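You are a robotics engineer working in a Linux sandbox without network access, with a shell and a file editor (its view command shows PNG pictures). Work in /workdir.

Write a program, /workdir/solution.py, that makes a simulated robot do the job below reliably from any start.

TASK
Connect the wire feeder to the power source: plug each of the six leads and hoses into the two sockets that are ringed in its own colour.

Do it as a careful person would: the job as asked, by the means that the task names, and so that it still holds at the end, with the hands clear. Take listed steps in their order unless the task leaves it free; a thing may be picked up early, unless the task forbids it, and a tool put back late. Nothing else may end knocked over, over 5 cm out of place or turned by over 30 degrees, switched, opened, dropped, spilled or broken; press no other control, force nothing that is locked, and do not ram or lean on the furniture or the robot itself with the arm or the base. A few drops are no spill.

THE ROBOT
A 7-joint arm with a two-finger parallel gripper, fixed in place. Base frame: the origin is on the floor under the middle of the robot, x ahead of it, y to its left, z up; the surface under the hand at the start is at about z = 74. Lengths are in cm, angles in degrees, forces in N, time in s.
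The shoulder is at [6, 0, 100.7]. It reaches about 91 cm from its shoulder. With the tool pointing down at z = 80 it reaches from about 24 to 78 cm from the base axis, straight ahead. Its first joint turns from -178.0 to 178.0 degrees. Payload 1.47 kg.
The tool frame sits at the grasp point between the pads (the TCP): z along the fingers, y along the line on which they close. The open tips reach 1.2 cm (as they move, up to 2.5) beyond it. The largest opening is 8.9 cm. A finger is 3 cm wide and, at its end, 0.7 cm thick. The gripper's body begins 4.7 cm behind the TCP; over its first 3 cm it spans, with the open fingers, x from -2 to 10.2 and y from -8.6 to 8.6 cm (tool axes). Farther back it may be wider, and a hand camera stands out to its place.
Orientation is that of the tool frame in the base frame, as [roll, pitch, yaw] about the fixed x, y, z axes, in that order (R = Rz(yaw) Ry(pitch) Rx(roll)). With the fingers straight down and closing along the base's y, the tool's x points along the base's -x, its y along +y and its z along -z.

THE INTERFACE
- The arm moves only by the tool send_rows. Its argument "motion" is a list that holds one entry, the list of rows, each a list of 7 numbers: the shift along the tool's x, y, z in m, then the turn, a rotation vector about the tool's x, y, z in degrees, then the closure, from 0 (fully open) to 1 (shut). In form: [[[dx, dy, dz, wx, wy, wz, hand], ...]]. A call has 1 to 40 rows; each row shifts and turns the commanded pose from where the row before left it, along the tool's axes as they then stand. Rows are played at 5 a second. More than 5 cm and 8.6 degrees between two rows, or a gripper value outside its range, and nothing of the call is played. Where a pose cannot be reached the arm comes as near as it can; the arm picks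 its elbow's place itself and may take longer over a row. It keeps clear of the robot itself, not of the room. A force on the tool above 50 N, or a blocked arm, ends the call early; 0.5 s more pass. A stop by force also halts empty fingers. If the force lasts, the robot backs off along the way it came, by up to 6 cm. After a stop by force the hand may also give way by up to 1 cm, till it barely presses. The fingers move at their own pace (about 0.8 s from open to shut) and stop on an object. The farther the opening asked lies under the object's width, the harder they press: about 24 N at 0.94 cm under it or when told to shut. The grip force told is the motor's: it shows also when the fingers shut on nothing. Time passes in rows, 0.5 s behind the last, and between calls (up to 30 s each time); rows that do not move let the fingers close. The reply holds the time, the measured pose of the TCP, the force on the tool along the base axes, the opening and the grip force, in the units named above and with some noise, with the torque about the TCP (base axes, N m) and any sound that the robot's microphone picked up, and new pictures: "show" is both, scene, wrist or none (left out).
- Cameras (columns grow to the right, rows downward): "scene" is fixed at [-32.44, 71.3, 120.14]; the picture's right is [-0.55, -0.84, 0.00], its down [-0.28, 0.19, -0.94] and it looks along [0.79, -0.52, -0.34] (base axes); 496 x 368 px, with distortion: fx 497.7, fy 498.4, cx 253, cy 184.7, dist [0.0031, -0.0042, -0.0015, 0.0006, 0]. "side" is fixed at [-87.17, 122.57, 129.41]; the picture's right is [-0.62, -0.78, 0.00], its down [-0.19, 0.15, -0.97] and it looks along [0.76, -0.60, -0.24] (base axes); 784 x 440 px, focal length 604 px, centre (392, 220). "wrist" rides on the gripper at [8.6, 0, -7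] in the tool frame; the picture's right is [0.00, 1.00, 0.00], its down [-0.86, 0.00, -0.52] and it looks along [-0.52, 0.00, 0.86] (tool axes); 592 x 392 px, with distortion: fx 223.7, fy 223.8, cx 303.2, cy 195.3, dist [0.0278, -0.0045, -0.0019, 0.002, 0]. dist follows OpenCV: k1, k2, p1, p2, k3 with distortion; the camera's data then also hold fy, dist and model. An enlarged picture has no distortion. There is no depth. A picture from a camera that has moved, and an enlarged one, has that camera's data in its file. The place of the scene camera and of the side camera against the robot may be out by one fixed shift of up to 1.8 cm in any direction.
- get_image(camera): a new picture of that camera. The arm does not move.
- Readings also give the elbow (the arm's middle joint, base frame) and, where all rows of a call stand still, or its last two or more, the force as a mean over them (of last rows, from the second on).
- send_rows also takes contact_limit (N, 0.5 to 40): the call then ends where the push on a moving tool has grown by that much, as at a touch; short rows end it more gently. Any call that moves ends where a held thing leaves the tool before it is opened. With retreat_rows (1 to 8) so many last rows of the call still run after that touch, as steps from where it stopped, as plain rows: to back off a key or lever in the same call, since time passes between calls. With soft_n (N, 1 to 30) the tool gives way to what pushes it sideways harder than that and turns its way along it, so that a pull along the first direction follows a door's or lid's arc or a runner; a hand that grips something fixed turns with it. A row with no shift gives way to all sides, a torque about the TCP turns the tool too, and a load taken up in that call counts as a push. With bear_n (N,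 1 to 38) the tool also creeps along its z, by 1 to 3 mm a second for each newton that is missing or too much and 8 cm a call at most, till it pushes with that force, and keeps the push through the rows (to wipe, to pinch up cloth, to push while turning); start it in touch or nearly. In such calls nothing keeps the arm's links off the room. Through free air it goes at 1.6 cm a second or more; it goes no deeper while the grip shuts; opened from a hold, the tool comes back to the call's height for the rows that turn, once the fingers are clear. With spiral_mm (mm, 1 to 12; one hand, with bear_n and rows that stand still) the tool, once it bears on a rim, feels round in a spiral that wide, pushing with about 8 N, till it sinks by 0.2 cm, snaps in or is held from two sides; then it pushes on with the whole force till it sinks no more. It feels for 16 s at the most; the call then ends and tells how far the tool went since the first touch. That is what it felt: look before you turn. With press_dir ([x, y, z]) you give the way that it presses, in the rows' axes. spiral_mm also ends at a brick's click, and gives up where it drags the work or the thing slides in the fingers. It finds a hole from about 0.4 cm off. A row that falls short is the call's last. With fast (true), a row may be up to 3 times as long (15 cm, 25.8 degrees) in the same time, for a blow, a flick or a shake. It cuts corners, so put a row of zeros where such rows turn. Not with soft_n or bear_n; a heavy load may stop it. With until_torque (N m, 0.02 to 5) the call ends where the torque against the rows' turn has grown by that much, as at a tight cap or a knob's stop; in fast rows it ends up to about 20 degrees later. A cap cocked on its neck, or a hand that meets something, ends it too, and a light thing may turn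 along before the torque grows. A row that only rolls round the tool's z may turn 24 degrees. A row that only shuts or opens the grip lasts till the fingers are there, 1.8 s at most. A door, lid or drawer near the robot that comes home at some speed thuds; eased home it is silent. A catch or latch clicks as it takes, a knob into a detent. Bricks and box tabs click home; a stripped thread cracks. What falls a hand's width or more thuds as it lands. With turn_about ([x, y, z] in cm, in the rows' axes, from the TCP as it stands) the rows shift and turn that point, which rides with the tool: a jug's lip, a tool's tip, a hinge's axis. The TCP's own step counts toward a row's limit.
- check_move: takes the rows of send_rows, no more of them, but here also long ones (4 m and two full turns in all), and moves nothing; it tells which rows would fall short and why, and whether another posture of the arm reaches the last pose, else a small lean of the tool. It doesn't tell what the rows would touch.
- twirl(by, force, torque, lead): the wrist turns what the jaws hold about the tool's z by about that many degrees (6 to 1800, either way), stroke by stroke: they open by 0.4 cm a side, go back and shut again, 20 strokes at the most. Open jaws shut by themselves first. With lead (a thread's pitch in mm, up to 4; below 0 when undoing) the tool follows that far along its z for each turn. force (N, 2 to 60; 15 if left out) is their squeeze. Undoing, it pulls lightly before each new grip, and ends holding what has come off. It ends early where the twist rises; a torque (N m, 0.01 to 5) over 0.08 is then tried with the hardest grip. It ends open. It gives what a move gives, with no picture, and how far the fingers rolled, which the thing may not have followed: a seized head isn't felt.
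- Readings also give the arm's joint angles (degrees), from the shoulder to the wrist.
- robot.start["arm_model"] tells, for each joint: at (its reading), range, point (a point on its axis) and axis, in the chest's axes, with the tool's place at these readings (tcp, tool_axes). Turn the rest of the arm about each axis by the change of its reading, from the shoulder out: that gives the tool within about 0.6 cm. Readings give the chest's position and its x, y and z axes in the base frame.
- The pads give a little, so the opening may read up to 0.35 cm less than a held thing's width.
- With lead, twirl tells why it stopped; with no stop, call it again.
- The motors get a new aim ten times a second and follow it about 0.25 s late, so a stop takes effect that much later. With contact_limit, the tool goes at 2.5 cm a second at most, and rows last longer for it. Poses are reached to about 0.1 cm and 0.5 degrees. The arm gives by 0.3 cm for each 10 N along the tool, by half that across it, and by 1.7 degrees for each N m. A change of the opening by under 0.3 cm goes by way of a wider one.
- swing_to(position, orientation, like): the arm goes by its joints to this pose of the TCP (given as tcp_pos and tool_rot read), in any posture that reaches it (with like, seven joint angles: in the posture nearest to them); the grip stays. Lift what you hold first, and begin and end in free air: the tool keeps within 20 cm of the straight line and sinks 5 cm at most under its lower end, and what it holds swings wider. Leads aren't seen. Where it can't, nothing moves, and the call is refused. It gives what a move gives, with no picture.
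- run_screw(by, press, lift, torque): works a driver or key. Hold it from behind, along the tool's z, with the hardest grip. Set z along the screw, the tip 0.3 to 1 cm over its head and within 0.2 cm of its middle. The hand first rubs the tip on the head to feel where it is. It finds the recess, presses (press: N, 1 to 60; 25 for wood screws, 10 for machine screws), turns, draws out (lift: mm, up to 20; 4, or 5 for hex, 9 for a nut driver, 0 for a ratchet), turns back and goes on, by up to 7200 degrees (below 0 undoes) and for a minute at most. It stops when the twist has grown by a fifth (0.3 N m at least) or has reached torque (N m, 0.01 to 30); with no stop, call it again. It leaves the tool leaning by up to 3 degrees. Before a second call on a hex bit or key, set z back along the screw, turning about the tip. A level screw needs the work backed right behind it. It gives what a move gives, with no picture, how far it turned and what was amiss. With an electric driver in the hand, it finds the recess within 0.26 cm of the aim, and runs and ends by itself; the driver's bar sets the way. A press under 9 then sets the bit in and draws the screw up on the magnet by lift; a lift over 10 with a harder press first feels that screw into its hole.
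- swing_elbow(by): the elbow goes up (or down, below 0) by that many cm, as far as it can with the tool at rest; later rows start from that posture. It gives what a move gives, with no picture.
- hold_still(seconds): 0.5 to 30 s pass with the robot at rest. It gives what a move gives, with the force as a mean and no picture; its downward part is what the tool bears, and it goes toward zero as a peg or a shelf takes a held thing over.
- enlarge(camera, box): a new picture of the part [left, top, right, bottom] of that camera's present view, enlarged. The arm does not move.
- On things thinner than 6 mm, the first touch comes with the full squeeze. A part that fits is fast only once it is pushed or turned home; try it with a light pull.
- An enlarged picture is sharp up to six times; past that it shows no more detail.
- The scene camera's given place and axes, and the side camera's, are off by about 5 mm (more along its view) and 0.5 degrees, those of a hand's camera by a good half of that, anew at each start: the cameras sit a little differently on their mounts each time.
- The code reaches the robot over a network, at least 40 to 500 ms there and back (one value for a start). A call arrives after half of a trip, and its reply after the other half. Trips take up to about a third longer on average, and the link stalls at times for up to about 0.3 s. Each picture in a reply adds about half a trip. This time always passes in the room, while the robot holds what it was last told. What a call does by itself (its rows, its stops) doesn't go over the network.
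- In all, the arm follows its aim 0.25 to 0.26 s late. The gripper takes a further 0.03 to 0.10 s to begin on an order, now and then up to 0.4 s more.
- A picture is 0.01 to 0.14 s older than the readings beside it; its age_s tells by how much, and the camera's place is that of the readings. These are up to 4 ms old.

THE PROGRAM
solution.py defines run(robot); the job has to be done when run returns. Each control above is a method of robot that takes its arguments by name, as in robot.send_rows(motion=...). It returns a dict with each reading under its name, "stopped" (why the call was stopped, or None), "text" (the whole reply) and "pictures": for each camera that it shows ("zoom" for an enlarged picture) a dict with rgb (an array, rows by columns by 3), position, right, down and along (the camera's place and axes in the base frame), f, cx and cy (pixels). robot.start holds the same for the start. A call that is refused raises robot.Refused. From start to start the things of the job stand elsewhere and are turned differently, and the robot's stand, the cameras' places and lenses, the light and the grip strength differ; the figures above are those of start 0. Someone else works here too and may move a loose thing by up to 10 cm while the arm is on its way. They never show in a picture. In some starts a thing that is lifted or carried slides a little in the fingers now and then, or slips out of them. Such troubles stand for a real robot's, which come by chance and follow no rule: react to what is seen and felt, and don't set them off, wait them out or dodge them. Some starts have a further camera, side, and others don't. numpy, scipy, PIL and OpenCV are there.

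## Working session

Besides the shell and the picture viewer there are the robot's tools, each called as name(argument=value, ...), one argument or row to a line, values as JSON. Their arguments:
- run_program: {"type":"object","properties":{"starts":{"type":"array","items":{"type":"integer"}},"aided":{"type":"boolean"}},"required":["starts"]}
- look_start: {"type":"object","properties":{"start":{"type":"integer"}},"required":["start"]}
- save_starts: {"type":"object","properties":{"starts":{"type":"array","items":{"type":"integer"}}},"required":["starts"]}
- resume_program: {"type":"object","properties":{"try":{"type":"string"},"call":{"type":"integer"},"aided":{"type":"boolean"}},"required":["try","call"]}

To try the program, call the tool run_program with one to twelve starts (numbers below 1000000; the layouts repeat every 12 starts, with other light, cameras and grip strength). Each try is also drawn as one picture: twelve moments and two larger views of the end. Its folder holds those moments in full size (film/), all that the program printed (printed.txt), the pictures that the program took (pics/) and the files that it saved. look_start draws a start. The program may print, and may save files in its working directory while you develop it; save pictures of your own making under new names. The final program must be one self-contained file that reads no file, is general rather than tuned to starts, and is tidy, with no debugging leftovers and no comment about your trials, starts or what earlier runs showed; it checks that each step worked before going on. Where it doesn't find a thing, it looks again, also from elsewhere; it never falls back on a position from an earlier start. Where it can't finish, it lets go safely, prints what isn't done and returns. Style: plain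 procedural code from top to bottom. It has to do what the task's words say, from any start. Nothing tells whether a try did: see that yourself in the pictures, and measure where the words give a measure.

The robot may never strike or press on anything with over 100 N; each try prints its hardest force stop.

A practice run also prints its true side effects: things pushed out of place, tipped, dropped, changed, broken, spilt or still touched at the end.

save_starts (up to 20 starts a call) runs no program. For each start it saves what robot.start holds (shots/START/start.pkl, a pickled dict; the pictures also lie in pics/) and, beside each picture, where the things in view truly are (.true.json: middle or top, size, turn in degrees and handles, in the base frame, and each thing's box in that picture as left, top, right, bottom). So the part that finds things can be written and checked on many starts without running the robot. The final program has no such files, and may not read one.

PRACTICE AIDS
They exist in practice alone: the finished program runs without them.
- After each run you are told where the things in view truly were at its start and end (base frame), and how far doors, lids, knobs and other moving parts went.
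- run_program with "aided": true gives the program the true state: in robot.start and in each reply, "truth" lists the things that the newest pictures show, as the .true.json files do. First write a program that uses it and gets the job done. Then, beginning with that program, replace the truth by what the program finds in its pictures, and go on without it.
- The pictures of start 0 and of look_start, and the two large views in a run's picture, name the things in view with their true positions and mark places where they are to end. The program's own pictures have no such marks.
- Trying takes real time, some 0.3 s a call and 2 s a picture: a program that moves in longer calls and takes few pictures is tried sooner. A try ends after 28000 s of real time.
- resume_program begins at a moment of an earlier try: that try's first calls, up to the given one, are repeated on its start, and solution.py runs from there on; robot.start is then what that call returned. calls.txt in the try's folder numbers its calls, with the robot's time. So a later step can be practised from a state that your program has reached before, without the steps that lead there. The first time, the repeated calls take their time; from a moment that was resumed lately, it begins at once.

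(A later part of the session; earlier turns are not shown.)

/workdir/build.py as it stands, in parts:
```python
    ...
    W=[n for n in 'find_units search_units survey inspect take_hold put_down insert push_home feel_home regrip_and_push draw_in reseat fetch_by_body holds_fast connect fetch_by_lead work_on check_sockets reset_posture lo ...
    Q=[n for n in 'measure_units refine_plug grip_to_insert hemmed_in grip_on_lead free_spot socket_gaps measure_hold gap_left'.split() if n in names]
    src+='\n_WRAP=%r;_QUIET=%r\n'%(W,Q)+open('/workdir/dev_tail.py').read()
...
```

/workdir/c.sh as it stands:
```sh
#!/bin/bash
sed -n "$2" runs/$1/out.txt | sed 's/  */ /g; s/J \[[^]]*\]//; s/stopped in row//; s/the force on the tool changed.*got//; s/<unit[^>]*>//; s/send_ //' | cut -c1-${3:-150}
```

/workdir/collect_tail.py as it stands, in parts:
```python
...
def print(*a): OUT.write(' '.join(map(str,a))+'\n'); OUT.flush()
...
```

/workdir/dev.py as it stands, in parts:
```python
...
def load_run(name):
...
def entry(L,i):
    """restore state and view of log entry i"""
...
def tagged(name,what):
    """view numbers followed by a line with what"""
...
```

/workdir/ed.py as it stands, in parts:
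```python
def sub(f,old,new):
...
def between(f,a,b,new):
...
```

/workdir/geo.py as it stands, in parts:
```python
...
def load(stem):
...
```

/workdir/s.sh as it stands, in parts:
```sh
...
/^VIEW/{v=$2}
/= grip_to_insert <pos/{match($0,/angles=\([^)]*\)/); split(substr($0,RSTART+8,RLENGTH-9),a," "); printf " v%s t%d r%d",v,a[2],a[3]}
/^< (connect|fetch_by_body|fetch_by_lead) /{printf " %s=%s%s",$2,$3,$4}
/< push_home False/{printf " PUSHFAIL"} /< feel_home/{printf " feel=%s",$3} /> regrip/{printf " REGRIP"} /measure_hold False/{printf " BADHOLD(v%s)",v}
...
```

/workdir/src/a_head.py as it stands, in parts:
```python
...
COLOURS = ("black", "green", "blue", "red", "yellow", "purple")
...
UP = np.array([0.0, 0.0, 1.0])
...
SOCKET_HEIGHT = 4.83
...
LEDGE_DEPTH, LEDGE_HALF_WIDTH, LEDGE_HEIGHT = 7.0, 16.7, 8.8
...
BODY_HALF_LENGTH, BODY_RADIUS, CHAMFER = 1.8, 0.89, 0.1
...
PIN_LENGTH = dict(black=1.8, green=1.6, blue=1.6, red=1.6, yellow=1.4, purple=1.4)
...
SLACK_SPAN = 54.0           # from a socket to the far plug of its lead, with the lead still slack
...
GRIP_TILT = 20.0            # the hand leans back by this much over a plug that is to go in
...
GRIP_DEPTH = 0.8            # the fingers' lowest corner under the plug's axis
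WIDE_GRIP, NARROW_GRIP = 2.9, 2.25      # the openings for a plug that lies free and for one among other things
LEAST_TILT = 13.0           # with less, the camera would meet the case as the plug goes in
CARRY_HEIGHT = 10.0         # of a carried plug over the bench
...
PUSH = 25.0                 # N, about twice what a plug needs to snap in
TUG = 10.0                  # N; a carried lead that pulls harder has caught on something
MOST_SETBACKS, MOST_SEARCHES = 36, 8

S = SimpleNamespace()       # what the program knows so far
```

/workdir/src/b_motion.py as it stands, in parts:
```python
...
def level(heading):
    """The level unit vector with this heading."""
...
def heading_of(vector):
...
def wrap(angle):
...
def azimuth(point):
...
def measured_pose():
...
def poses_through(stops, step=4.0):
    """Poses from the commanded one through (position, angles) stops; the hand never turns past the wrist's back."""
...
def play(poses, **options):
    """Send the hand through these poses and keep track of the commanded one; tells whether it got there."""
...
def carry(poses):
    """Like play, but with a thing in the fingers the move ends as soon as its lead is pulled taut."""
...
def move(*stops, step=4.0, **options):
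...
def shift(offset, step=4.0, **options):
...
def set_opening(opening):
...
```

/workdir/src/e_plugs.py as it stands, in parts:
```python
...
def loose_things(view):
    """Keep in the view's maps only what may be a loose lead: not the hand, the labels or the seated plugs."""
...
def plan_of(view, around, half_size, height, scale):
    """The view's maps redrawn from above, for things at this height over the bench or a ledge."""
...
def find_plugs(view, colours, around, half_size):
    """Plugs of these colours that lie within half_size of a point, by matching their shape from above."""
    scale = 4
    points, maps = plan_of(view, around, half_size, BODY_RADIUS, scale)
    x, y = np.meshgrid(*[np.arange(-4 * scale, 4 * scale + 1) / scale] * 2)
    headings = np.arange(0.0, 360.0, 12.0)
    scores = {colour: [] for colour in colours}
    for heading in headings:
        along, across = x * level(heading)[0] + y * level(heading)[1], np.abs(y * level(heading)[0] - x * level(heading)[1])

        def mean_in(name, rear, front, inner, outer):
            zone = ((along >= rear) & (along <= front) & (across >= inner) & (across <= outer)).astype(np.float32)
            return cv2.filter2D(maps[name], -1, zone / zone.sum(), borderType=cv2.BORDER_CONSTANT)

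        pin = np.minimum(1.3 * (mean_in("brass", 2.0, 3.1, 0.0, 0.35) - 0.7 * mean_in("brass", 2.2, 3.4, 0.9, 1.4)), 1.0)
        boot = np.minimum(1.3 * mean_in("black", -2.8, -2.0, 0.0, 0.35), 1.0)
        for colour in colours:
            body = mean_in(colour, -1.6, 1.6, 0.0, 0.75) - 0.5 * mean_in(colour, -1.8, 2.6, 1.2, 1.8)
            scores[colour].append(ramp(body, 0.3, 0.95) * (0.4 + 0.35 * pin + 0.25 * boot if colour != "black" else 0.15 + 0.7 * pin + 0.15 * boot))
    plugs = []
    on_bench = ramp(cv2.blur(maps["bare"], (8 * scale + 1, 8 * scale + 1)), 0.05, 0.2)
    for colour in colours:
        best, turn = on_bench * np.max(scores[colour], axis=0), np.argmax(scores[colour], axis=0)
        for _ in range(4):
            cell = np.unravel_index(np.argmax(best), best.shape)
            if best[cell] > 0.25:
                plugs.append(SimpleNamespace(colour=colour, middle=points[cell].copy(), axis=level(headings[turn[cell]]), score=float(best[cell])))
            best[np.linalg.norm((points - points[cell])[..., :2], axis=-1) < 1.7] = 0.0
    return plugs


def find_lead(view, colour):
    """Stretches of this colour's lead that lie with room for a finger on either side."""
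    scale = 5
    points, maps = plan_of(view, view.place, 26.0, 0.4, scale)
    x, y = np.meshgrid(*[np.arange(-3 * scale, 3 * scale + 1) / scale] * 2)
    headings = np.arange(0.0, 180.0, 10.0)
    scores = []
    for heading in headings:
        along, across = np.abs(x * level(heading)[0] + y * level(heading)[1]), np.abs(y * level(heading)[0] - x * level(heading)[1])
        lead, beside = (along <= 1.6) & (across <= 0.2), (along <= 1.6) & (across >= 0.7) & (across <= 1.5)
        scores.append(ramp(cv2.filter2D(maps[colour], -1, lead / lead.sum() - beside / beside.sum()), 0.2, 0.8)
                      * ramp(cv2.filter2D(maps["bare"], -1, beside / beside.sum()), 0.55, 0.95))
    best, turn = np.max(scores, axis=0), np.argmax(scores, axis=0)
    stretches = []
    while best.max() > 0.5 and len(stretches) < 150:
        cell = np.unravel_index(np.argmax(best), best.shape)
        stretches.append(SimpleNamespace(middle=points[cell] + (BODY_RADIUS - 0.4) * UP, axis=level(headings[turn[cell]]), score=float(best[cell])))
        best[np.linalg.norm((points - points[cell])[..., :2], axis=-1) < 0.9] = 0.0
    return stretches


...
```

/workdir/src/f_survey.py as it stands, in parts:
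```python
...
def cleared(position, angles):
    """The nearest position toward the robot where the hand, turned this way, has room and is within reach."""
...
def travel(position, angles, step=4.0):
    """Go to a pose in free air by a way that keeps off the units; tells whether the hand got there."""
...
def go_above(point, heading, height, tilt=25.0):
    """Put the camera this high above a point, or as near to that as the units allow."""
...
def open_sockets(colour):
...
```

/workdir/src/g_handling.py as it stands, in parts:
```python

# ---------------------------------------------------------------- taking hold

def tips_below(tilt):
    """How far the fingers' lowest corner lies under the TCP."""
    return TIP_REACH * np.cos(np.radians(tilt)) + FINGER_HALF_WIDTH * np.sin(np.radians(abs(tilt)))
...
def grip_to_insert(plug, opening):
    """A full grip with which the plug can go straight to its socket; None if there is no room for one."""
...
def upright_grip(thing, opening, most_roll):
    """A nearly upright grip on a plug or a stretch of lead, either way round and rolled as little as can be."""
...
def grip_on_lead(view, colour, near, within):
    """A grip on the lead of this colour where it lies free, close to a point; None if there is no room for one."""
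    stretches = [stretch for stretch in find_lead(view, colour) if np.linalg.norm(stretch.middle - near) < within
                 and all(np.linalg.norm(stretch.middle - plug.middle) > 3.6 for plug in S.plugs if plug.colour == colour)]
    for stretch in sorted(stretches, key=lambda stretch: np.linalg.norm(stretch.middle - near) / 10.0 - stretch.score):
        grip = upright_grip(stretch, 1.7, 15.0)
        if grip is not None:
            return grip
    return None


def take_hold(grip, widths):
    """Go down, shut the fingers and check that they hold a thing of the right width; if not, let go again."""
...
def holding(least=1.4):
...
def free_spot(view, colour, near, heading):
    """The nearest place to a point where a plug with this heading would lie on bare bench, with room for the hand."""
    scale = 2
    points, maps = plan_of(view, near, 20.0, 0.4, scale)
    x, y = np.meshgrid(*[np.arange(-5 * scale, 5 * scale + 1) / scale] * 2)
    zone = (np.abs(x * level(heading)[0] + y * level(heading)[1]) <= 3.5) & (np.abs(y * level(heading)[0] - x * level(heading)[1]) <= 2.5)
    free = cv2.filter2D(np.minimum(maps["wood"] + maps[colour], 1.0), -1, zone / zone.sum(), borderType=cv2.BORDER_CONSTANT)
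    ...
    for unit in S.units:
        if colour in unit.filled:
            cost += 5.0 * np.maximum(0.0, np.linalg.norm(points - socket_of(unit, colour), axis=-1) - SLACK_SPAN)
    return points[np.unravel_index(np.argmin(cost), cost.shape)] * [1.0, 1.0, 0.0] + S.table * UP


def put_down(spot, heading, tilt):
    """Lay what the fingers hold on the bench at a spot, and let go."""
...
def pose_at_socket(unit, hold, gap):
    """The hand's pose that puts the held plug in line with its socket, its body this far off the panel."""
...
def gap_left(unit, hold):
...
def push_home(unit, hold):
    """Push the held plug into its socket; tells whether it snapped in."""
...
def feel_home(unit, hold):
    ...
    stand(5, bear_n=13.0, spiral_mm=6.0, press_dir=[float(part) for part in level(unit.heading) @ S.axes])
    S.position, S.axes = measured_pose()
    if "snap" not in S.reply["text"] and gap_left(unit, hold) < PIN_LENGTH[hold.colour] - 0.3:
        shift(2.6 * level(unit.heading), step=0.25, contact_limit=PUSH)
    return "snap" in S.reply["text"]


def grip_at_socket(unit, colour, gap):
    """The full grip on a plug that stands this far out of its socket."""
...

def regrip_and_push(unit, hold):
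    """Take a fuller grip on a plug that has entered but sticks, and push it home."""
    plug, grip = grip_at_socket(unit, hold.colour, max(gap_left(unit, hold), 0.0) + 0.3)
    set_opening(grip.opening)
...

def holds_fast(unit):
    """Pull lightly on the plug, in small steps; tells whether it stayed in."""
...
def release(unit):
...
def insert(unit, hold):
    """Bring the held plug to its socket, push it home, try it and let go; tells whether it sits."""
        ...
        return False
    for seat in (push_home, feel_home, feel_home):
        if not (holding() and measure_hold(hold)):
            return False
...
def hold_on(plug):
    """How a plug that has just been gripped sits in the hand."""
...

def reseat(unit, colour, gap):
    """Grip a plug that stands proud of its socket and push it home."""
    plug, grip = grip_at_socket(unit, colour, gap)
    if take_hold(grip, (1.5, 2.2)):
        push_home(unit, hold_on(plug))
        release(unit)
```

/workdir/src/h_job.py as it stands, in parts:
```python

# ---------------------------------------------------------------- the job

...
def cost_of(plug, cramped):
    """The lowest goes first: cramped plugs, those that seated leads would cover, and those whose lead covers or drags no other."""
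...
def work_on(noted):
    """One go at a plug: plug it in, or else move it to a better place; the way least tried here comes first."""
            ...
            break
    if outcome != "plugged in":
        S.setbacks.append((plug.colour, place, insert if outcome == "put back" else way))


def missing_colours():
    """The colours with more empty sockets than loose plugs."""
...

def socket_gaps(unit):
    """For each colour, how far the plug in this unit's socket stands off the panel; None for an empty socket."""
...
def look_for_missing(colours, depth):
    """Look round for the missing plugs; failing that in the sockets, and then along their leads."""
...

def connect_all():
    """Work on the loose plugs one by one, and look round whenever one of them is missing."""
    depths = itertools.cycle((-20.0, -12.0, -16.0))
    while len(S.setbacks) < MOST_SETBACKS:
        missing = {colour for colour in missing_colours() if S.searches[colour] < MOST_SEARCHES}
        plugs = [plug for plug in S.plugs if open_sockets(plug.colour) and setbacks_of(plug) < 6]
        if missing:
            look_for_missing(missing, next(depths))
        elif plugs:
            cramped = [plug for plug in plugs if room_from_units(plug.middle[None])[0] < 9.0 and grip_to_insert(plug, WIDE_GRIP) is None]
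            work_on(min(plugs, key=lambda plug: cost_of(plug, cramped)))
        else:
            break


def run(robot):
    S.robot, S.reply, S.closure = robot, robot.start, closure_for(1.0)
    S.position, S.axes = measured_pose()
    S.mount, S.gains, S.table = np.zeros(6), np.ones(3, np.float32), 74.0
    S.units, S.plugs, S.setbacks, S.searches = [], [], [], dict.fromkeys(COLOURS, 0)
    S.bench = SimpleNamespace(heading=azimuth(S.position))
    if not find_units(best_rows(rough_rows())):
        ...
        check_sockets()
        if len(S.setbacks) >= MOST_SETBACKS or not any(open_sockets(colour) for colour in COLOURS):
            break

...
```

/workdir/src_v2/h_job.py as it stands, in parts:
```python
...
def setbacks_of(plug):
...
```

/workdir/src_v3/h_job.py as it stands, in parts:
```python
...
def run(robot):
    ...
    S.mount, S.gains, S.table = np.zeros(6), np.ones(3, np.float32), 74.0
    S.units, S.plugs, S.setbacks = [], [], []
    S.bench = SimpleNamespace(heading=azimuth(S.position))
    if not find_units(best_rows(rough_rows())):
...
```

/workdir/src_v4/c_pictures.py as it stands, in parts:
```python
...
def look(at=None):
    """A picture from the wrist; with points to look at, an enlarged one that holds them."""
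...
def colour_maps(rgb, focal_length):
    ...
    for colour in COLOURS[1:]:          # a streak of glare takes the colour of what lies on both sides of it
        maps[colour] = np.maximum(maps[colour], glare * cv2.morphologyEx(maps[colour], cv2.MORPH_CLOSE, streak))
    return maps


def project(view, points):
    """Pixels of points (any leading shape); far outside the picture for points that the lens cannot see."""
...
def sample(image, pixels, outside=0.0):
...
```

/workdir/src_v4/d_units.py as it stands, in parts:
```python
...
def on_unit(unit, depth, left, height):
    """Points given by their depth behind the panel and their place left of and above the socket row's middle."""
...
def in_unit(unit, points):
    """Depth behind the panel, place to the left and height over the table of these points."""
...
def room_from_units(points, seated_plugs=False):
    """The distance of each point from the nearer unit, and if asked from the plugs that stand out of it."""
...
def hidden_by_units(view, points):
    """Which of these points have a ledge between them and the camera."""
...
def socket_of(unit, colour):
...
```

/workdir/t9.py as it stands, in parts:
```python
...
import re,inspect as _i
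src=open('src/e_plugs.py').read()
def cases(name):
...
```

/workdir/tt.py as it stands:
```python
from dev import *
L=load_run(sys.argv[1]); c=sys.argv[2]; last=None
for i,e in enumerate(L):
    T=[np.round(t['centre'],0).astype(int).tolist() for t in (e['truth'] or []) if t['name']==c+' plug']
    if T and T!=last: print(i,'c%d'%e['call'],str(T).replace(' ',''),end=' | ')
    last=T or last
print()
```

View /workdir/v/m.png

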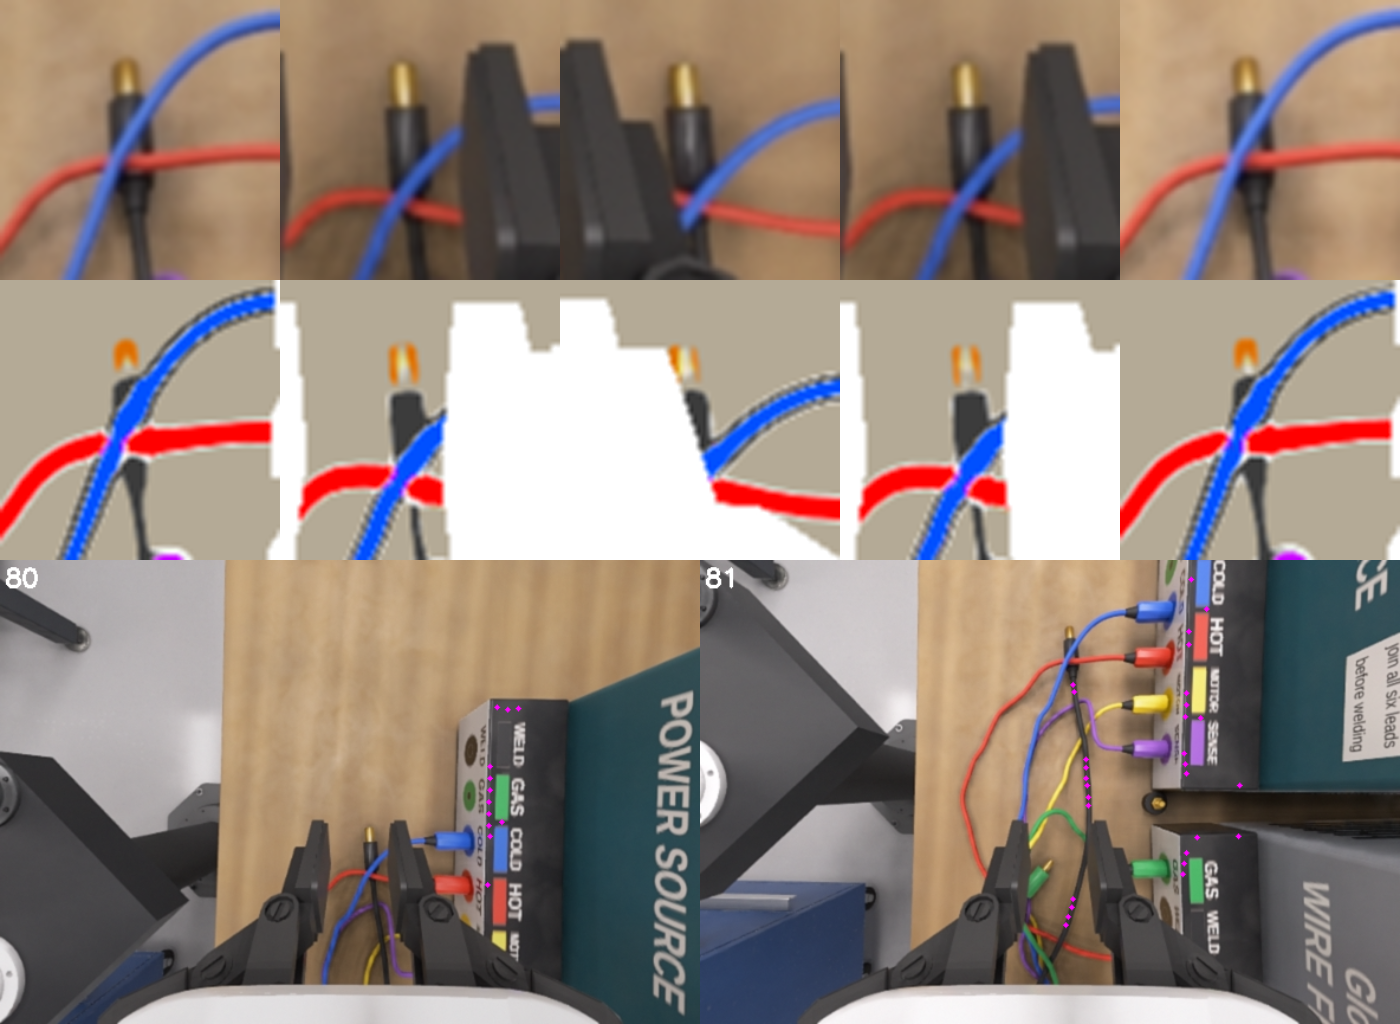

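```bash
cd /workdir && cat > /tmp/e3.py <<'EOF'
import sys; sys.path.insert(0,'/workdir')
from ed import *
sub('e_plugs.py','''    best, turn = np.max(scores, axis=0), np.argmax(scores, axis=0)
    stretches = []
''','''    best, turn = np.max(scores, axis=0), np.argmax(scores, axis=0)
    if colour == "black":       # it cannot be told from the units' own dark parts
        best[room_from_units(points) < 1.5] = 0.0
    stretches = []
''')
sub('g_handling.py','''    S.position, S.axes = measured_pose()
    if "snap" not in S.reply["text"] and gap_left(unit, hold) < PIN_LENGTH[hold.colour] - 0.3:
        shift(2.6 * level(unit.heading), step=0.25, contact_limit=PUSH)
    return "snap" in S.reply["text"]
''','''    S.position, S.axes = measured_pose()
    snapped = "snap" in S.reply["text"]
    if snapped or gap_left(unit, hold) < PIN_LENGTH[hold.colour] - 0.3:
        shift(2.6 * level(unit.heading), step=0.25, contact_limit=PUSH - 13.0 if snapped else PUSH)
    return snapped or "snap" in S.reply["text"]
''')
between('h_job.py','def missing_colours():','def socket_gaps(unit):','''def workable_plugs():
    """The loose plugs, but for those that have defied every way of gripping them where they lie."""
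    return [plug for plug in S.plugs if open_sockets(plug.colour) and setbacks_of(plug) < 6]


def missing_colours():
    """The colours with more empty sockets than workable plugs."""
    return {colour for colour in COLOURS if len(open_sockets(colour)) > sum(plug.colour == colour for plug in workable_plugs())}


def draw_in(colour, views):
    """Bring the far part of a lead into the open, for a plug that hangs over the bench's edge or lies hidden."""
    ends = [socket_of(unit, colour) for unit in S.units if colour in unit.filled] + [plug.middle for plug in workable_plugs() if plug.colour == colour]
    end = ends[0] if ends else S.bench.middle
    stretches = sorted((stretch for view in views for stretch in find_lead(view, colour) if np.linalg.norm(stretch.middle - end) > 12.0),
                       key=lambda stretch: 8.0 * sum(np.linalg.norm(stretch.middle - place) < 5.0 for name, place, way in S.setbacks
                                                     if name == colour and way is draw_in) - np.linalg.norm(stretch.middle - end))
    far = next((stretch for stretch in stretches if upright_grip(stretch, LEAD_GRIP, 15.0) is not None), None)
    if far is None:
        return
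    S.setbacks.append((colour, far.middle, draw_in))
    heading = min(heading_of(far.axis), heading_of(-far.axis), key=lambda way: abs(wrap(way - azimuth(far.middle))))
    go_above(far.middle, heading, 21.0, tilt=GRIP_TILT)
    grip = grip_on_lead(loose_things(look()), colour, far.middle, 14.0)
    if grip is None or not take_hold(grip, (0.15, 1.3)):
        return
    span = 0.9 * np.linalg.norm(grip.position - end)
    depth, left, _ = in_unit(S.bench, end)
    side = np.sign(in_unit(S.bench, grip.position)[1] - left)
    spot = on_unit(S.bench, -10.0, np.clip(left + side * np.sqrt(max(span ** 2 - (depth + 10.0) ** 2, 0.0)), -35.0, 35.0), -SOCKET_HEIGHT)
    carry(poses_through([(S.position + 3.0 * UP, grip.angles)]))
    travel(cleared(on_unit(S.bench, -12.0, left, min(0.7 * span, 22.0)), grip.angles), grip.angles, step=2.0)
    put_down(spot, grip.angles[0], grip.angles[1])


''')
between('h_job.py','def connect_all():','def run(robot):','''def connect_all():
    """Work on the loose plugs one by one; look round when one is missing, and for longer once nothing else is left to do."""
    S.searches = dict.fromkeys(COLOURS, 0)
    depths = itertools.cycle((-20.0, -12.0, -16.0))
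    while len(S.setbacks) < MOST_SETBACKS:
        plugs = workable_plugs()
        missing = {colour for colour in missing_colours() if S.searches[colour] < (2 if plugs else MOST_SEARCHES)}
        if missing:
            look_for_missing(missing, next(depths))
        elif plugs:
            cramped = [plug for plug in plugs if room_from_units(plug.middle[None])[0] < 9.0 and grip_to_insert(plug, WIDE_GRIP) is None]
            work_on(min(plugs, key=lambda plug: cost_of(plug, cramped)))
        else:
            break


''')
sub('h_job.py','''    S.units, S.plugs, S.setbacks, S.searches = [], [], [], dict.fromkeys(COLOURS, 0)
''','''    S.units, S.plugs, S.setbacks = [], [], []
''')
sub('h_job.py','''    if outcome != "plugged in":
        S.setbacks''','''    if outcome == "plugged in":
        S.searches[plug.colour] = 0
    else:
        S.setbacks''')
sub('h_job.py','''- SLACK_SPAN)
    return cost
''','''- SLACK_SPAN)
    elif len(open_sockets(plug.colour)) == 2:       # its other end may be hanging off the bench
        cost -= 10.0
    return cost
''')
sub('g_handling.py','upright_grip(stretch, 1.7, 15.0)','upright_grip(stretch, LEAD_GRIP, 15.0)')
sub('a_head.py','''WIDE_GRIP, NARROW_GRIP = 2.9, 2.25      # the openings for a plug that lies free and for one among other things
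''','''WIDE_GRIP, NARROW_GRIP, LEAD_GRIP = 2.9, 2.25, 1.7      # openings: for a plug that lies free, a crowded one and a lead
''')
sub('a_head.py','MOST_SETBACKS, MOST_SEARCHES = 36, 8','MOST_SETBACKS, MOST_SEARCHES = 45, 7')
EOF
python3 /tmp/e3.py && rm -rf srcB && cp -r src srcB && python3 - <<'EOF'
p='/workdir/srcB/c_pictures.py'; s=open(p).read()
s=s.replace('''cv2.morphologyEx(maps[colour], cv2.MORPH_CLOSE, streak))
''','''cv2.morphologyEx(maps[colour], cv2.MORPH_CLOSE, streak))
    maps["brass"] = cv2.morphologyEx(maps["brass"], cv2.MORPH_CLOSE, np.ones((2 * int(focal_length / 100.0) + 1,) * 2, np.uint8))
''')
open(p,'w').write(s)
p='/workdir/srcB/e_plugs.py'; s=open(p).read()
s=s.replace('''    points, maps = plan_of(view, around, half_size, BODY_RADIUS, scale)
''','''    points, maps = plan_of(view, around, half_size, BODY_RADIUS, scale)
    leads = {colour: cv2.dilate(cv2.morphologyEx(maps[colour], cv2.MORPH_TOPHAT, np.ones((5, 5))), np.ones((3, 3))) for colour in COLOURS[1:]}
    for colour in colours:      # a plug goes on under the other leads that lie across it
        across = np.max([lead for name, lead in leads.items() if name != colour], axis=0)
        maps[colour] = np.maximum(maps[colour], across * cv2.morphologyEx(maps[colour], cv2.MORPH_CLOSE, np.ones((9, 9))))
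''')
open(p,'w').write(s)
EOF
cat > t19.py <<'EOF'
from dev import *
cv2.setNumThreads(1)
res=[]
for run in sorted(glob.glob('runs/019*')+glob.glob('runs/020*')):
    run=run.split('/')[1]; L=load_run(run)
    wide=sorted(set(n for n,l in tagged(run,'plugs ') if n>7))
    pick=wide[1::max(2,len(wide)//6)]+([70,71,79,80,81] if run=='020_start49' else [])
    for i in pick:
        v=loose_things(entry(L,i)); found=find_plugs(v,list(COLOURS),v.place,34.)
        T=[(t['name'].split()[0],np.array(t['centre'])) for t in L[i]['truth'] if t['name'].endswith('plug')]
        for c,p in T:
            if abs(p[2]-78.75)<.5 or p[2]<70: continue
            if sample(v.maps['seen'],project(v,p+2.5*np.array([level(h) for h in (0,90,180,270)]))).min()<.5 or hidden_by_units(v,p[None]).any() or np.linalg.norm((p-v.place)[:2])>.8*(v.place[2]-p[2]): continue
            res.append((run,i,c,True,max([f.score for f in found if f.colour==c and np.linalg.norm(f.middle-p)<1.5],default=0),p))
        for f in found:
            if f.colour!='purple' and not any(c==f.colour and np.linalg.norm(f.middle-p)<2 for c,p in T): res.append((run,i,f.colour,False,f.score,f.middle))
pickle.dump(res,open('/tmp/det_%s.pkl'%os.environ.get('SRC','src'),'wb'))
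for c in COLOURS[:5]:
    t=np.array([r[4] for r in res if r[2]==c and r[3]]); f=np.array([r[4] for r in res if r[2]==c and not r[3]])
    print(c,len(t),'true pct 5/15/50',np.percentile(t,[5,15,50]).round(2),'<.4:',(t<.4).sum(),'<.55:',(t<.55).sum(),'false >.4/.5/.6/.7',[(f>x).sum().item() for x in (.4,.5,.6,.7)])
print([(r[1],round(r[4],2)) for r in res if r[0]=='020_start49' and r[2]=='black' and r[3] and r[5][1]>30])
EOF
(OMP_NUM_THREADS=1 SRC=src python3 t19.py > /tmp/a.txt 2>&1 &  OMP_NUM_THREADS=1 SRC=srcB python3 t19.py > /tmp/b.txt 2>&1; wait); cat /tmp/a.txt /tmp/b.txt
```

```text
black 107 true pct 5/15/50 [0.67 0.84 0.99] <.4: 2 <.55: 2 false >.4/.5/.6/.7 [7, 6, 3, 0]
green 86 true pct 5/15/50 [0.71 0.74 0.87] <.4: 0 <.55: 0 false >.4/.5/.6/.7 [0, 0, 0, 0]
blue 69 true pct 5/15/50 [0.69 0.72 0.87] <.4: 0 <.55: 0 false >.4/.5/.6/.7 [9, 0, 0, 0]
red 52 true pct 5/15/50 [0.69 0.72 0.85] <.4: 0 <.55: 0 false >.4/.5/.6/.7 [0, 0, 0, 0]
yellow 55 true pct 5/15/50 [0.71 0.8  0.93] <.4: 0 <.55: 0 false >.4/.5/.6/.7 [0, 0, 0, 0]
[(70, 0), (81, 0)]
black 107 true pct 5/15/50 [0.8  0.92 1.  ] <.4: 2 <.55: 2 false >.4/.5/.6/.7 [11, 6, 4, 1]
green 86 true pct 5/15/50 [0.74 0.77 0.9 ] <.4: 0 <.55: 0 false >.4/.5/.6/.7 [0, 0, 0, 0]
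blue 69 true pct 5/15/50 [0.71 0.76 0.89] <.4: 0 <.55: 0 false >.4/.5/.6/.7 [9, 0, 0, 0]
red 52 true pct 5/15/50 [0.71 0.77 0.88] <.4: 0 <.55: 0 false >.4/.5/.6/.7 [0, 0, 0, 0]
yellow 55 true pct 5/15/50 [0.8  0.85 0.93] <.4: 0 <.55: 0 false >.4/.5/.6/.7 [2, 0, 0, 0]
[(70, 0.3), (81, 0.29)]
```

```bash
cd /workdir && python3 - <<'EOF'
import pickle,numpy as np
for r in pickle.load(open('/tmp/det_srcB.pkl','rb')):
    if not r[3] and r[4]>.4 and r[2]!='blue': print(r[0][4:],r[1],r[2],round(r[4],2),r[5].round(0),end=' | ')
print()
for r in pickle.load(open('/tmp/det_srcB.pkl','rb')):
    if not r[3] and r[4]>.4 and r[2]=='blue': print(r[0][4:],r[1],r[2],round(r[4],2),r[5].round(0),end=' | ')
EOF
echo; grep -h -A0 "> work_on" runs/020*/out.txt | grep -c . ; for r in 40 41 57 46 47; do ./s.sh 020_start$r | grep ": *$\|: RESET *$"; done
```

```text
start24 34 black 0.46 [28. 44. 75.] | start25 46 black 0.64 [52. 42. 75.] | start29 11 black 0.64 [68.  5. 84.] | start29 11 black 0.4 [67.  6. 84.] | start29 27 black 0.61 [ 61. -32.  84.] | start35 28 black 0.45 [ 9. 45. 75.] | start36 16 black 0.4 [28. 44. 75.] | start41 27 black 0.71 [68.  5. 84.] | start47 49 black 0.45 [45.  9. 75.] | start49 70 black 0.52 [48. 45. 84.] | start49 81 black 0.51 [48. 45. 84.] | start51 26 yellow 0.46 [53. 18. 75.] | start57 10 yellow 0.46 [ 43. -23.  75.] | 
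start27 30 blue 0.43 [ 32. -15.  75.] | start30 12 blue 0.48 [ 32. -44.  75.] | start30 12 blue 0.43 [ 33. -51.  75.] | start43 16 blue 0.46 [ 34. -39.  75.] | start49 40 blue 0.44 [54. -8. 75.] | start49 40 blue 0.44 [ 61. -15.  75.] | start54 21 blue 0.47 [ 33. -16.  75.] | start57 42 blue 0.45 [ 32. -45.  75.] | start57 42 blue 0.44 [ 32. -56.  75.] | 
359
578 black [58.98,-1.39,74.9] s1.00: 
48 black [68.3,4.86,83.7] s0.84: RESET 
564 black [39.4,-51.37,74.88] s1.00: 
366 red [62.12,37.39,74.88] s0.91: 
496 black [60.0,-0.99,74.89] s1.00: 
```

```bash
cd /workdir && for r in 36 38 51 40 41 54 43 44 57 46 47; do echo "== $r"; ./s.sh 020_start$r | grep -v "gaps" | sed 's/connect=noroom//; s/fetch_by_//g; s/RESET//g' | cut -c1-130; done
```

```text
== 36
   v7 t20 r0 
45 purple [52.09,-13.38,74.92] s0.82:   body=moved v9 t20 r0 
80 red [44.22,-15.07,74.92] s0.94: v11 t20 r0 OK v12 t20 r0 
118 green [35.66,-15.73,74.92] s0.93: v14 t20 r0 OK v15 t20 r0 
156 purple [49.36,53.02,74.92] s0.80: v17 t20 r0 OK v18 t20 r0 
194 purple [42.68,-21.51,74.92] s0.94: v20 t20 r0 OK v21 t20 r0 yel blu 
306 blue [40.17,27.77,74.92] s0.69: v29 t20 r0 PUSHFAIL feel=True OK 
355 yellow [46.6,35.36,74.92] s0.92: v33 t20 r0 PUSHFAIL feel=True OK red bla 
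479 black [30.62,39.72,74.92] s0.80:   body=noroom lead=moved bla gre 
== 38
   
44 purple [60.36,-48.94,74.88] s0.91:   body=moved 
79 purple [64.38,17.18,74.88] s0.79:  body=moved pur yel 
183 red [52.89,-39.61,74.88] s0.83:  v19 t20 r0 OK gre yel 
299 purple [52.67,-52.23,74.88] s0.83:  body=noroom lead=moved 
334 purple [55.04,-53.79,74.88] s1.00: v31 t20 r0 PUSHFAIL feel=True OK 
383 blue [52.28,12.21,74.88] s0.86:  v35 t20 r0 OK red blu bla 
536 black [43.27,8.38,74.88] s0.90: v47 t20 r0 PUSHFAIL feel=True OK gre 
== 51
  v7 t20 r0 v7 t20 r0 
42 red [59.21,-10.23,74.86] s0.66:   body=moved v9 t20 r0 v9 t20 r0 
79 purple [57.22,43.25,74.86] s0.83:   body=moved v11 t20 r0 v11 t20 r0 
115 yellow [53.15,41.99,74.86] s0.90: v13 t20 r0 OK v14 t20 r0 
153 red [49.56,-11.68,74.86] s1.00:  v16 t20 r0 OK v17 t20 r0 
196 blue [47.01,29.41,74.86] s0.78:  v19 t20 r0 OK v20 t20 r0 
239 purple [50.61,44.47,74.86] s0.86: v22 t20 r0 OK v23 t20 r0 
278 red [63.72,45.43,74.86] s0.94:  body=moved v25 t20 r0 v25 t20 r0 
310 red [52.36,36.5,74.86] s1.00: v27 t20 r0 OK v28 t20 r0 
348 purple [57.67,-21.11,74.86] s0.92:   body=noroom lead=moved 
388 yellow [53.11,-21.66,74.86] s0.99:  v33 t20 r0 OK 
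430 purple [48.4,-12.99,74.86] s0.78:  v36 t20 r0 PUSHFAIL feel=True OK gre blu bla gre bla 
== 40
  v7 t20 r0 
42 blue [30.97,56.04,74.9] s0.77:   body=moved v9 t20 r0 
79 purple [20.01,62.07,74.9] s0.87:  body=moved v11 t20 r0 v11 t20 r0 
112 purple [67.52,15.62,74.9] s1.00:  body=moved v13 t20 r0 v13 t20 r0 
144 yellow [23.01,53.32,74.9] s0.85: v15 t20 r0 OK v16 t20 r0 
182 purple [18.03,57.26,74.9] s0.82: v18 t20 r0 OK v19 t20 r0 
220 red [57.47,14.28,74.9] s0.95:  v21 t20 r0 OK v22 t20 r0 
263 green [55.67,11.83,74.9] s1.00: v24 t20 r0 OK v25 t20 r0 
301 purple [62.68,9.89,74.9] s1.00: v27 t20 r0 OK v28 t20 r5 
339 blue [22.28,49.01,74.9] s0.78:  v30 t20 r0 OK v31 t20 r5 
382 yellow [70.3,7.6,74.9] s0.99:  v33 t20 r0 OK blu 
461 red [9.0,55.29,74.9] s0.75:  v39 t20 r0 OK bla gre 
578 black [58.98,-1.39,74.9] s1.00: 
586 black [46.21,8.76,74.9] s0.70: v50 t20 r0 OK  
== 41
   v7 t20 r0 v7 t20 r0 
48 black [68.3,4.86,83.7] s0.84:  
60 SURVEY v9 v13 t20 r0 v13 t20 r0 
83 purple [56.65,-25.51,74.9] s1.00:   body=moved v15 t20 r0 v15 t20 r0 
122 purple [62.33,40.46,74.9] s0.80:  body=moved v17 t20 r0 v17 t20 r0 v17 t20 r0 
155 purple [57.21,36.16,74.9] s1.00: v19 t20 r0 OK v20 t20 r0 v20 t20 r0 
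194 red [48.09,-25.67,74.9] s0.87:  body=noroom SOUND@221 lead=moved v23 t20 r0 v23 t20 r0 v23 t20 r0 
232 red [51.17,-24.01,74.9] s0.93: v25 t20 r0 OK v26 t20 r0 v26 t20 r0 
271 blue [59.27,22.41,74.9] s0.80: v28 t20 r0 OK v29 t20 r0 
309 yellow [51.88,32.05,74.9] s0.85: v31 t20 r0 OK v32 t20 r0 gre 
384 purple [46.51,-24.28,74.9] s0.97: v37 t20 r0 PUSHFAIL feel=True OK 
434 blue [57.55,-33.65,74.9] s0.91:  body=moved blu 
501 yellow [50.41,-34.06,74.9] s0.91:  v46 t20 r0 OK red bla bla gre 
== 54
   v7 t20 r0 v7 t20 r0 
47 purple [61.46,21.55,74.89] s0.75:   body=moved v9 t20 r0 v9 t20 r0 v9 t20 r0 
85 yellow [57.2,-56.14,74.89] s0.93:  body=moved v11 t20 r0 v11 t20 r0 v11 t20 r0 
118 green [62.56,-28.91,74.89] s0.86: v13 t20 r0 OK v14 t20 r0 v14 t20 r0 
157 purple [55.01,-44.42,74.89] s0.97: v16 t20 r0 OK v17 t20 r0 
195 red [50.15,-41.85,74.89] s0.87: v19 t20 r0 OK v20 t20 r0 
233 yellow [47.21,6.39,74.89] s0.75: v22 t20 r0 OK v23 t20 r0 pur yel red blu 
420 black [42.59,-52.05,74.89] s1.00:  v37 t20 r0 OK 
461 blue [45.44,-49.76,74.89] s0.99: v40 t20 r0 PUSHFAIL REGRIP OK bla 
544 green [41.91,28.25,74.89] s0.74:  v46 t20 r0 OK 
== 43
   v7 t20 r0 
44 purple [64.95,30.1,74.89] s0.88:   body=moved v9 t20 r0 yel 
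116 purple [57.46,-35.57,74.89] s0.99:  v14 t20 r0 OK red 
195 purple [60.97,29.8,74.89] s1.00:  v20 t20 r0 OK 
237 green [42.01,-29.11,74.89] s0.97:  v23 t20 r0 OK 
279 red [53.01,29.49,74.89] s0.77:  v26 t20 r0 OK blu yel blu gre bla bla 
== 44
  v7 t20 r0 
40 purple [68.27,-28.1,74.88] s0.92:   body=moved v9 t20 r0 
75 yellow [59.94,21.39,74.88] s0.93: v11 t20 r0 OK v12 t20 r0 v12 t20 r0 
114 purple [61.25,26.15,74.88] s0.86: v14 t20 r0 OK v15 t20 r0 
152 red [54.64,-30.43,74.88] s0.97: v17 t20 r0 OK v18 t20 r0 
190 green [48.58,-32.21,74.88] s0.93: v20 t20 r0 OK v21 t20 r0 blu blu yel pur red gre bla bla 
== 57
   v7 t20 r0 v7 t20 r5 
46 purple [57.0,26.76,74.88] s0.81:   body=moved v9 t20 r0 v9 t20 r5 v9 t20 r0 
83 blue [60.45,-28.76,74.88] s0.88: v11 t20 r0 PUSHFAIL feel=True OK v13 t20 r5 v13 t20 r0 
134 red [60.56,-34.37,74.88] s0.93: v15 t20 r0 OK v16 t20 r0 
172 purple [56.97,-33.32,74.88] s0.90: v18 t20 r0 PUSHFAIL feel=True OK v20 t20 r0 
220 purple [56.5,33.98,74.88] s0.96:  lead=moved pur red 
327 yellow [44.22,-24.07,74.88] s0.92: v31 t20 r0 PUSHFAIL REGRIP PUSHFAIL OK yel gre gre blu 
522 black [39.61,15.11,74.88] s0.88:  v46 t20 r0 OK 
564 black [39.4,-51.37,74.88] s1.00: 
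572 SURVEY v49  bla 
== 46
   
44 yellow [69.12,19.14,74.88] s0.78:  body=moved v9 t20 r0 
76 yellow [65.83,-46.94,74.88] s0.96:  body=moved v11 t20 r0 pur yel yel red gre pur blu 
366 red [62.12,37.39,74.88] s0.91: 
374 SURVEY v34  red blu bla bla gre 
== 47
  v7 t20 r0 
39 yellow [19.89,62.19,74.89] s0.60:  v9 t20 r0 OK v10 t20 r0 
81 purple [59.78,26.41,74.89] s0.88: v12 t20 r0 OK v13 t20 r0 
119 yellow [64.88,14.73,74.89] s0.68: v15 t20 r0 OK v16 t20 r0 
157 purple [14.39,75.19,74.89] s0.75:  body=moved pur red 
261 red [57.52,11.21,74.89] s1.00:  v26 t20 r0 OK gre 
340 blue [14.13,42.82,74.89] s0.72:  v32 t20 r0 OK blu bla gre 
496 black [60.0,-0.99,74.89] s1.00: 
504 SURVEY v44  bla 
```

```bash
cd /workdir && ./c.sh 020_start41 '219,222p' 260; ./c.sh 020_start57 '345,378p' 170 | grep -v "^ *[<>] \|VIEW"; for r in 36 38 51 40 41 54 43 44 57 46 47; do ./s.sh 020_start$r | grep "gaps" | tr -d '\n' | sed 's/[a-z]*://g; s/gaps v[0-9]*//g; s/  */ /g'; echo; done
```

```text
 .c90 t274 1 [48.18,-18.86,76.49] [90.0,-0.0,-0.0] F [0.6,0.3,2.2] w 0.78  
 < take_hold True
 .c91 t275 4 contact [48.08,-18.89,76.78] [90.0,-0.0,-0.0] F [-1.1,-0.1,0.2] w 0.78  STOP  2: the held thing left the tool; the commanded pose is now the measured one
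 > put_down [51.1,-17.37,74.01] 90.00 0.00
 .c155 t433 6 contact [43.85,-23.34,86.01] [-59.0,20.0,0.0] F [0.2,0.5,-0.7] w 1.99  
 .c156 t445 13 contact [58.92,1.08,86.33] [13.0,20.0,-0.0] F [-0.2,-0.2,0.3] w 1.99  
 .c157 t448 6 contact [59.01,1.2,81.07] [13.0,20.0,-0.0] F [-0.4,0.3,0.0] w 1.99  
 = measure_hold True
 hold <colour=yellow middle=[0.0,0.0,2.52] lean=20.10>
 .c159 t452 3 [60.97,1.47,81.04] [13.0,20.0,0.0] F [-0.7,-0.2,-0.3] w 1.99  
 .c160 t455 15 contact [62.59,1.98,80.71] [14.0,18.0,0.0] F [-2.1,-0.1,2.1] w 1.90  STOP  14: 
 = gap_left 0.33
 = gap_left 0.33
 .c161 t456 1 [62.59,1.94,80.56] [13.0,18.0,1.0] F [0.1,-0.6,0.0] w 3.00  
 .c162 t458 2 [62.16,1.87,80.86] [13.0,20.0,0.0] F [0.1,0.3,0.2] w 3.00  
 .c163 t459 1 [62.16,1.88,80.85] [13.0,20.0,0.0] F [-0.6,0.1,0.5] w 1.90  
 .c164 t461 9 contact [62.27,1.92,80.63] [14.0,19.0,0.0] F [-0.8,1.2,0.8] w 1.90  STOP  6: 
 .c165 t463 3 [62.21,1.89,80.75] [13.0,20.0,0.0] F [2.4,2.2,-0.2] w 1.87  
 .c166 t464 3 [62.09,1.87,80.81] [13.0,20.0,0.0] F [4.3,1.5,0.0] w 1.83  
 .c167 t465 1 [62.09,1.86,80.83] [13.0,20.0,0.0] F [-1.1,1.9,-0.9] w 1.83  
 .c168 t467 1 [62.14,1.8,80.88] [13.0,20.0,0.0] F [0.4,-0.8,-0.4] w 2.92  
 .c169 t468 4 [61.04,1.55,86.02] [13.0,20.0,-0.0] F [-0.8,0.3,0.8] w 2.92  
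 .c170 t473 16 [44.93,-35.76,91.91] [-96.0,25.0,0.0] F [0.2,0.9,0.5] w 2.92  
 .c171 t474 1 show [44.95,-35.72,91.92] [-96.0,25.0,0.0] F [-0.1,0.6,0.0] w 2.92  
 0.10 0.10 0.05 0.10 0.10 0.15 RESET 0.10 0.10 0.10 0.10 0.10 0.10 
 -0.00 -0.00 -0.00 0.05 0.10 0.05 0.10 -0.00 0.05 0.10 0.05 0.05 
 0.10 0.10 0.05 0.05 0.05 0.10 0.10 0.10 0.10 0.10 0.10 0.10 
 0.10 0.05 -0.00 0.05 0.05 0.05 0.10 -0.00 0.05 0.10 0.10 0.05 
 0.10 0.10 0.05 0.10 0.10 0.10 0.10 -0.00 0.10 0.10 0.10 0.10 
 0.10 0.10 0.05 0.05 0.05 0.10 0.10 0.05 0.10 0.05 0.10 0.10 
 0.10 0.10 0.05 0.10 0.10 0.10 0.10 0.10 0.10 0.05 0.05 0.05 
 0.10 0.10 0.05 0.10 0.15 0.15 0.15 0.05 0.10 0.10 0.05 0.10 
 0.10 0.10 -0.00 0.10 0.65 0.10 RESEAT 0.05 0.10 -0.00 0.05 0.10 0.10 0.05 0.05 0.05 0.05 0.05 0.10 
 0.10 0.10 -0.00 0.10 0.05 0.10 0.05 0.05 0.05 0.10 0.05 0.10 
 0.05 0.05 -0.05 0.10 0.10 0.10 0.10 0.05 0.10 0.10 0.10 0.10 
```

```bash
cd /workdir && cat > /tmp/e4.py <<'EOF'
import sys; sys.path.insert(0,'/workdir')
from ed import *
sub('c_pictures.py','''cv2.morphologyEx(maps[colour], cv2.MORPH_CLOSE, streak))
''','''cv2.morphologyEx(maps[colour], cv2.MORPH_CLOSE, streak))
    maps["brass"] = cv2.morphologyEx(maps["brass"], cv2.MORPH_CLOSE, np.ones((2 * int(focal_length / 100.0) + 1,) * 2, np.uint8))
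''')
sub('e_plugs.py','''        for _ in range(4):
            cell = np.unravel''','''        if colour == "black":       # on the dark ledge only the pin would show
            best[points[..., 2] > S.table + LEDGE_HEIGHT] *= 0.55
        for _ in range(4):
            cell = np.unravel''')
between('g_handling.py','def regrip_and_push(unit, hold):','def holds_fast(unit):','''def regrip(unit, hold):
    """Take a fresh, full grip on a plug that has entered but sticks."""
    plug, grip = grip_at_socket(unit, hold.colour, max(gap_left(unit, hold), 0.0) + 0.3)
    set_opening(grip.opening)
    play(poses_through([(grip.position, grip.angles)] * 2, step=0.5))
    set_opening(0.0)
    return hold_on(plug)


''')
sub('g_handling.py','''    for seat in (push_home, feel_home, feel_home):
''','''    for seat, last in ((push_home, False), (feel_home, False), (feel_home, True)):
''')
sub('g_handling.py','''            regrip_and_push(unit, hold)
        if entered and holding() and holds_fast(unit):
''','''            hold = regrip(unit, hold)
            snapped = holding() and push_home(unit, hold)
        if (snapped or entered and last) and holding() and holds_fast(unit):
''')
between('g_handling.py','def reseat(unit, colour, gap):','\n\n\n# ------' if '# ---------------------------------------------------------------- the job' in open('/workdir/src/g_handling.py').read() else None,'''def reseat(unit, colour, gap):
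    """Grip a plug that stands proud of its socket and push it home; if it sticks, ease it back and push again."""
    plug, grip = grip_at_socket(unit, colour, gap)
    if take_hold(grip, (1.5, 2.2)):
        hold = hold_on(plug)
        if not push_home(unit, hold):
            move(pose_at_socket(unit, hold, PIN_LENGTH[colour] - 0.4), step=0.3)
            push_home(unit, hold)
        release(unit)
''')
sub('h_job.py','''        if len(S.setbacks) >= MOST_SETBACKS or not any(open_sockets(colour) for colour in COLOURS):
''','''        if all(len(unit.filled - unit.proud) == len(COLOURS) for unit in S.units):
''')
EOF
python3 /tmp/e4.py && sed -i 's/regrip_and_push/regrip/; s/grip_to_insert hemmed_in/hemmed_in/' build.py && sed -i 's/^\/= grip_to_insert <pos\/{/\/> take_hold <pos\/{/' s.sh && python3 build.py && tail -15 src/g_handling.py && head -5 src/h_job.py; grep -l "gaps.*:0.40" runs/0[12]*/out.txt
```

```text
    position, axes = measured_pose()
    along = plug.axis @ axes
    return SimpleNamespace(colour=plug.colour, middle=(plug.middle - position) @ axes * [1.0, 0.0, 1.0],
                           lean=float(np.degrees(np.arctan2(along[2], along[0]))))


def reseat(unit, colour, gap):
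    """Grip a plug that stands proud of its socket and push it home; if it sticks, ease it back and push again."""
    plug, grip = grip_at_socket(unit, colour, gap)
    if take_hold(grip, (1.5, 2.2)):
        hold = hold_on(plug)
        if not push_home(unit, hold):
            move(pose_at_socket(unit, hold, PIN_LENGTH[colour] - 0.4), step=0.3)
            push_home(unit, hold)
        release(unit)


# ---------------------------------------------------------------- the job

def other_end(plug):
runs/014_start3/out.txt
runs/017_start13/out.txt
```

```bash
cd /workdir && ./s.sh 017_start13 | grep gaps; grep -n "> reseat" -A14 runs/017_start13/out.txt | sed 's/  */ /g; s/J \[[^]]*\]//; s/stopped in row//; s/the force on the tool changed.*got//; s/send_ //' | cut -c1-200 | head -20; grep -n "socket_gaps" runs/017_start13/out.txt | cut -c1-20
```

```text
  gaps v142  blu:0.15 gre:0.40 bla:0.20 pur:-0.05 yel:0.05 red:0.15 RESEAT v142 t20 r0 PUSHFAIL 
  gaps v144  blu:0.15 gre:0.20 bla:0.20 pur:-0.05 yel:0.05 red:0.15 
  gaps v146  red:0.10 bla:0.10 gre:0.10 yel:0.15 blu:0.10 pur:0.10 
1209: > reseat <unit [35.96,55.3,78.83] h45.4 s0.92> green 0.40
1210- > take_hold <position=[28.37,58.29,80.84] angles=(45.41 20.00 0.00) opening=3.00 depth=0.80> (1.50 2.20)
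1211- .c548 t1273 6 [28.27,58.33,84.03] [45.0,20.0,0.0] F [-0.4,-1.0,-0.2] w 3.03  
1212- .c549 t1276 8 contact [28.51,58.31,80.96] [45.0,20.0,0.0] F [-0.1,0.4,0.7] w 3.03  
1213- .c550 t1277 1 [28.61,58.17,80.98] [45.0,20.0,0.0] F [0.4,-3.0,-0.4] w 1.91  
1214- < take_hold True
1215- > push_home <unit [35.96,55.3,78.83] h45.4 s0.92> <colour=green middle=[0.12,-0.0,2.33] lean=20.10>
1216- .c551 t1280 8 contact [28.9,58.36,80.91] [45.0,19.0,-0.0] F [1.0,-2.3,-0.3] w 1.87  STOP  7: 
1217- < push_home False
1218- .c552 t1282 1 [28.76,58.54,80.88] [46.0,20.0,0.0] F [0.1,0.7,-0.4] w 2.96  
1219- .c553 t1283 4 [28.1,57.74,85.91] [46.0,20.0,0.0] F [-0.2,0.0,-0.4] w 2.96  
1220- .c554 t1285 3 [24.49,54.47,88.37] [46.0,20.0,0.0] F [0.4,0.0,0.2] w 2.96  
1221- VIEW 143 call 555
1222- .c556 t1287 5 [35.37,43.97,88.35] [45.0,20.0,0.0] F [-0.3,0.5,-0.2] w 2.96  
1223- VIEW 144 call 557
1208: = socket_gaps 
1224: = socket_gaps 
1229: = socket_gaps 
```

```bash
cd /workdir && cat > /tmp/t.py <<'EOF'
import sys,glob,pickle,numpy as np,re
for run in sorted(glob.glob('/workdir/runs/01[679]*')+glob.glob('/workdir/runs/020*')):
    try: L=pickle.load(open(run+'/log.pkl','rb'))
    except Exception: continue
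    held={}; n=0
    for l in open(run+'/out.txt'):
        if 'VIEW' in l: n=int(l.split()[1]); held[n]=held.get(n,False)
        if 'take_hold' in l or 'gap_left' in l or 'measure_hold' in l: held[n]=True
    for i in range(len(L)-1):
        if held.get(i) or held.get(i-1) or not L[i]['truth']: continue
        for c in 'black green blue red yellow'.split():
            a,b=([np.array(t['centre']) for t in e['truth'] if t['name']==c+' plug'] for e in L[i:i+2])
            if len(a)==2==len(b):
                d=max(np.linalg.norm(x-y) for x,y in zip(a,b))
                if d>1.5: print(run[-11:],i,c,round(d,1),end=' | ')
EOF
python3 /tmp/t.py; echo; grep -l "left the tool" runs/0[12]*/out.txt | tr '\n' ' '
```

```text
runs/017_start13/out.txt runs/019_start25/out.txt runs/020_start41/out.txt 
```

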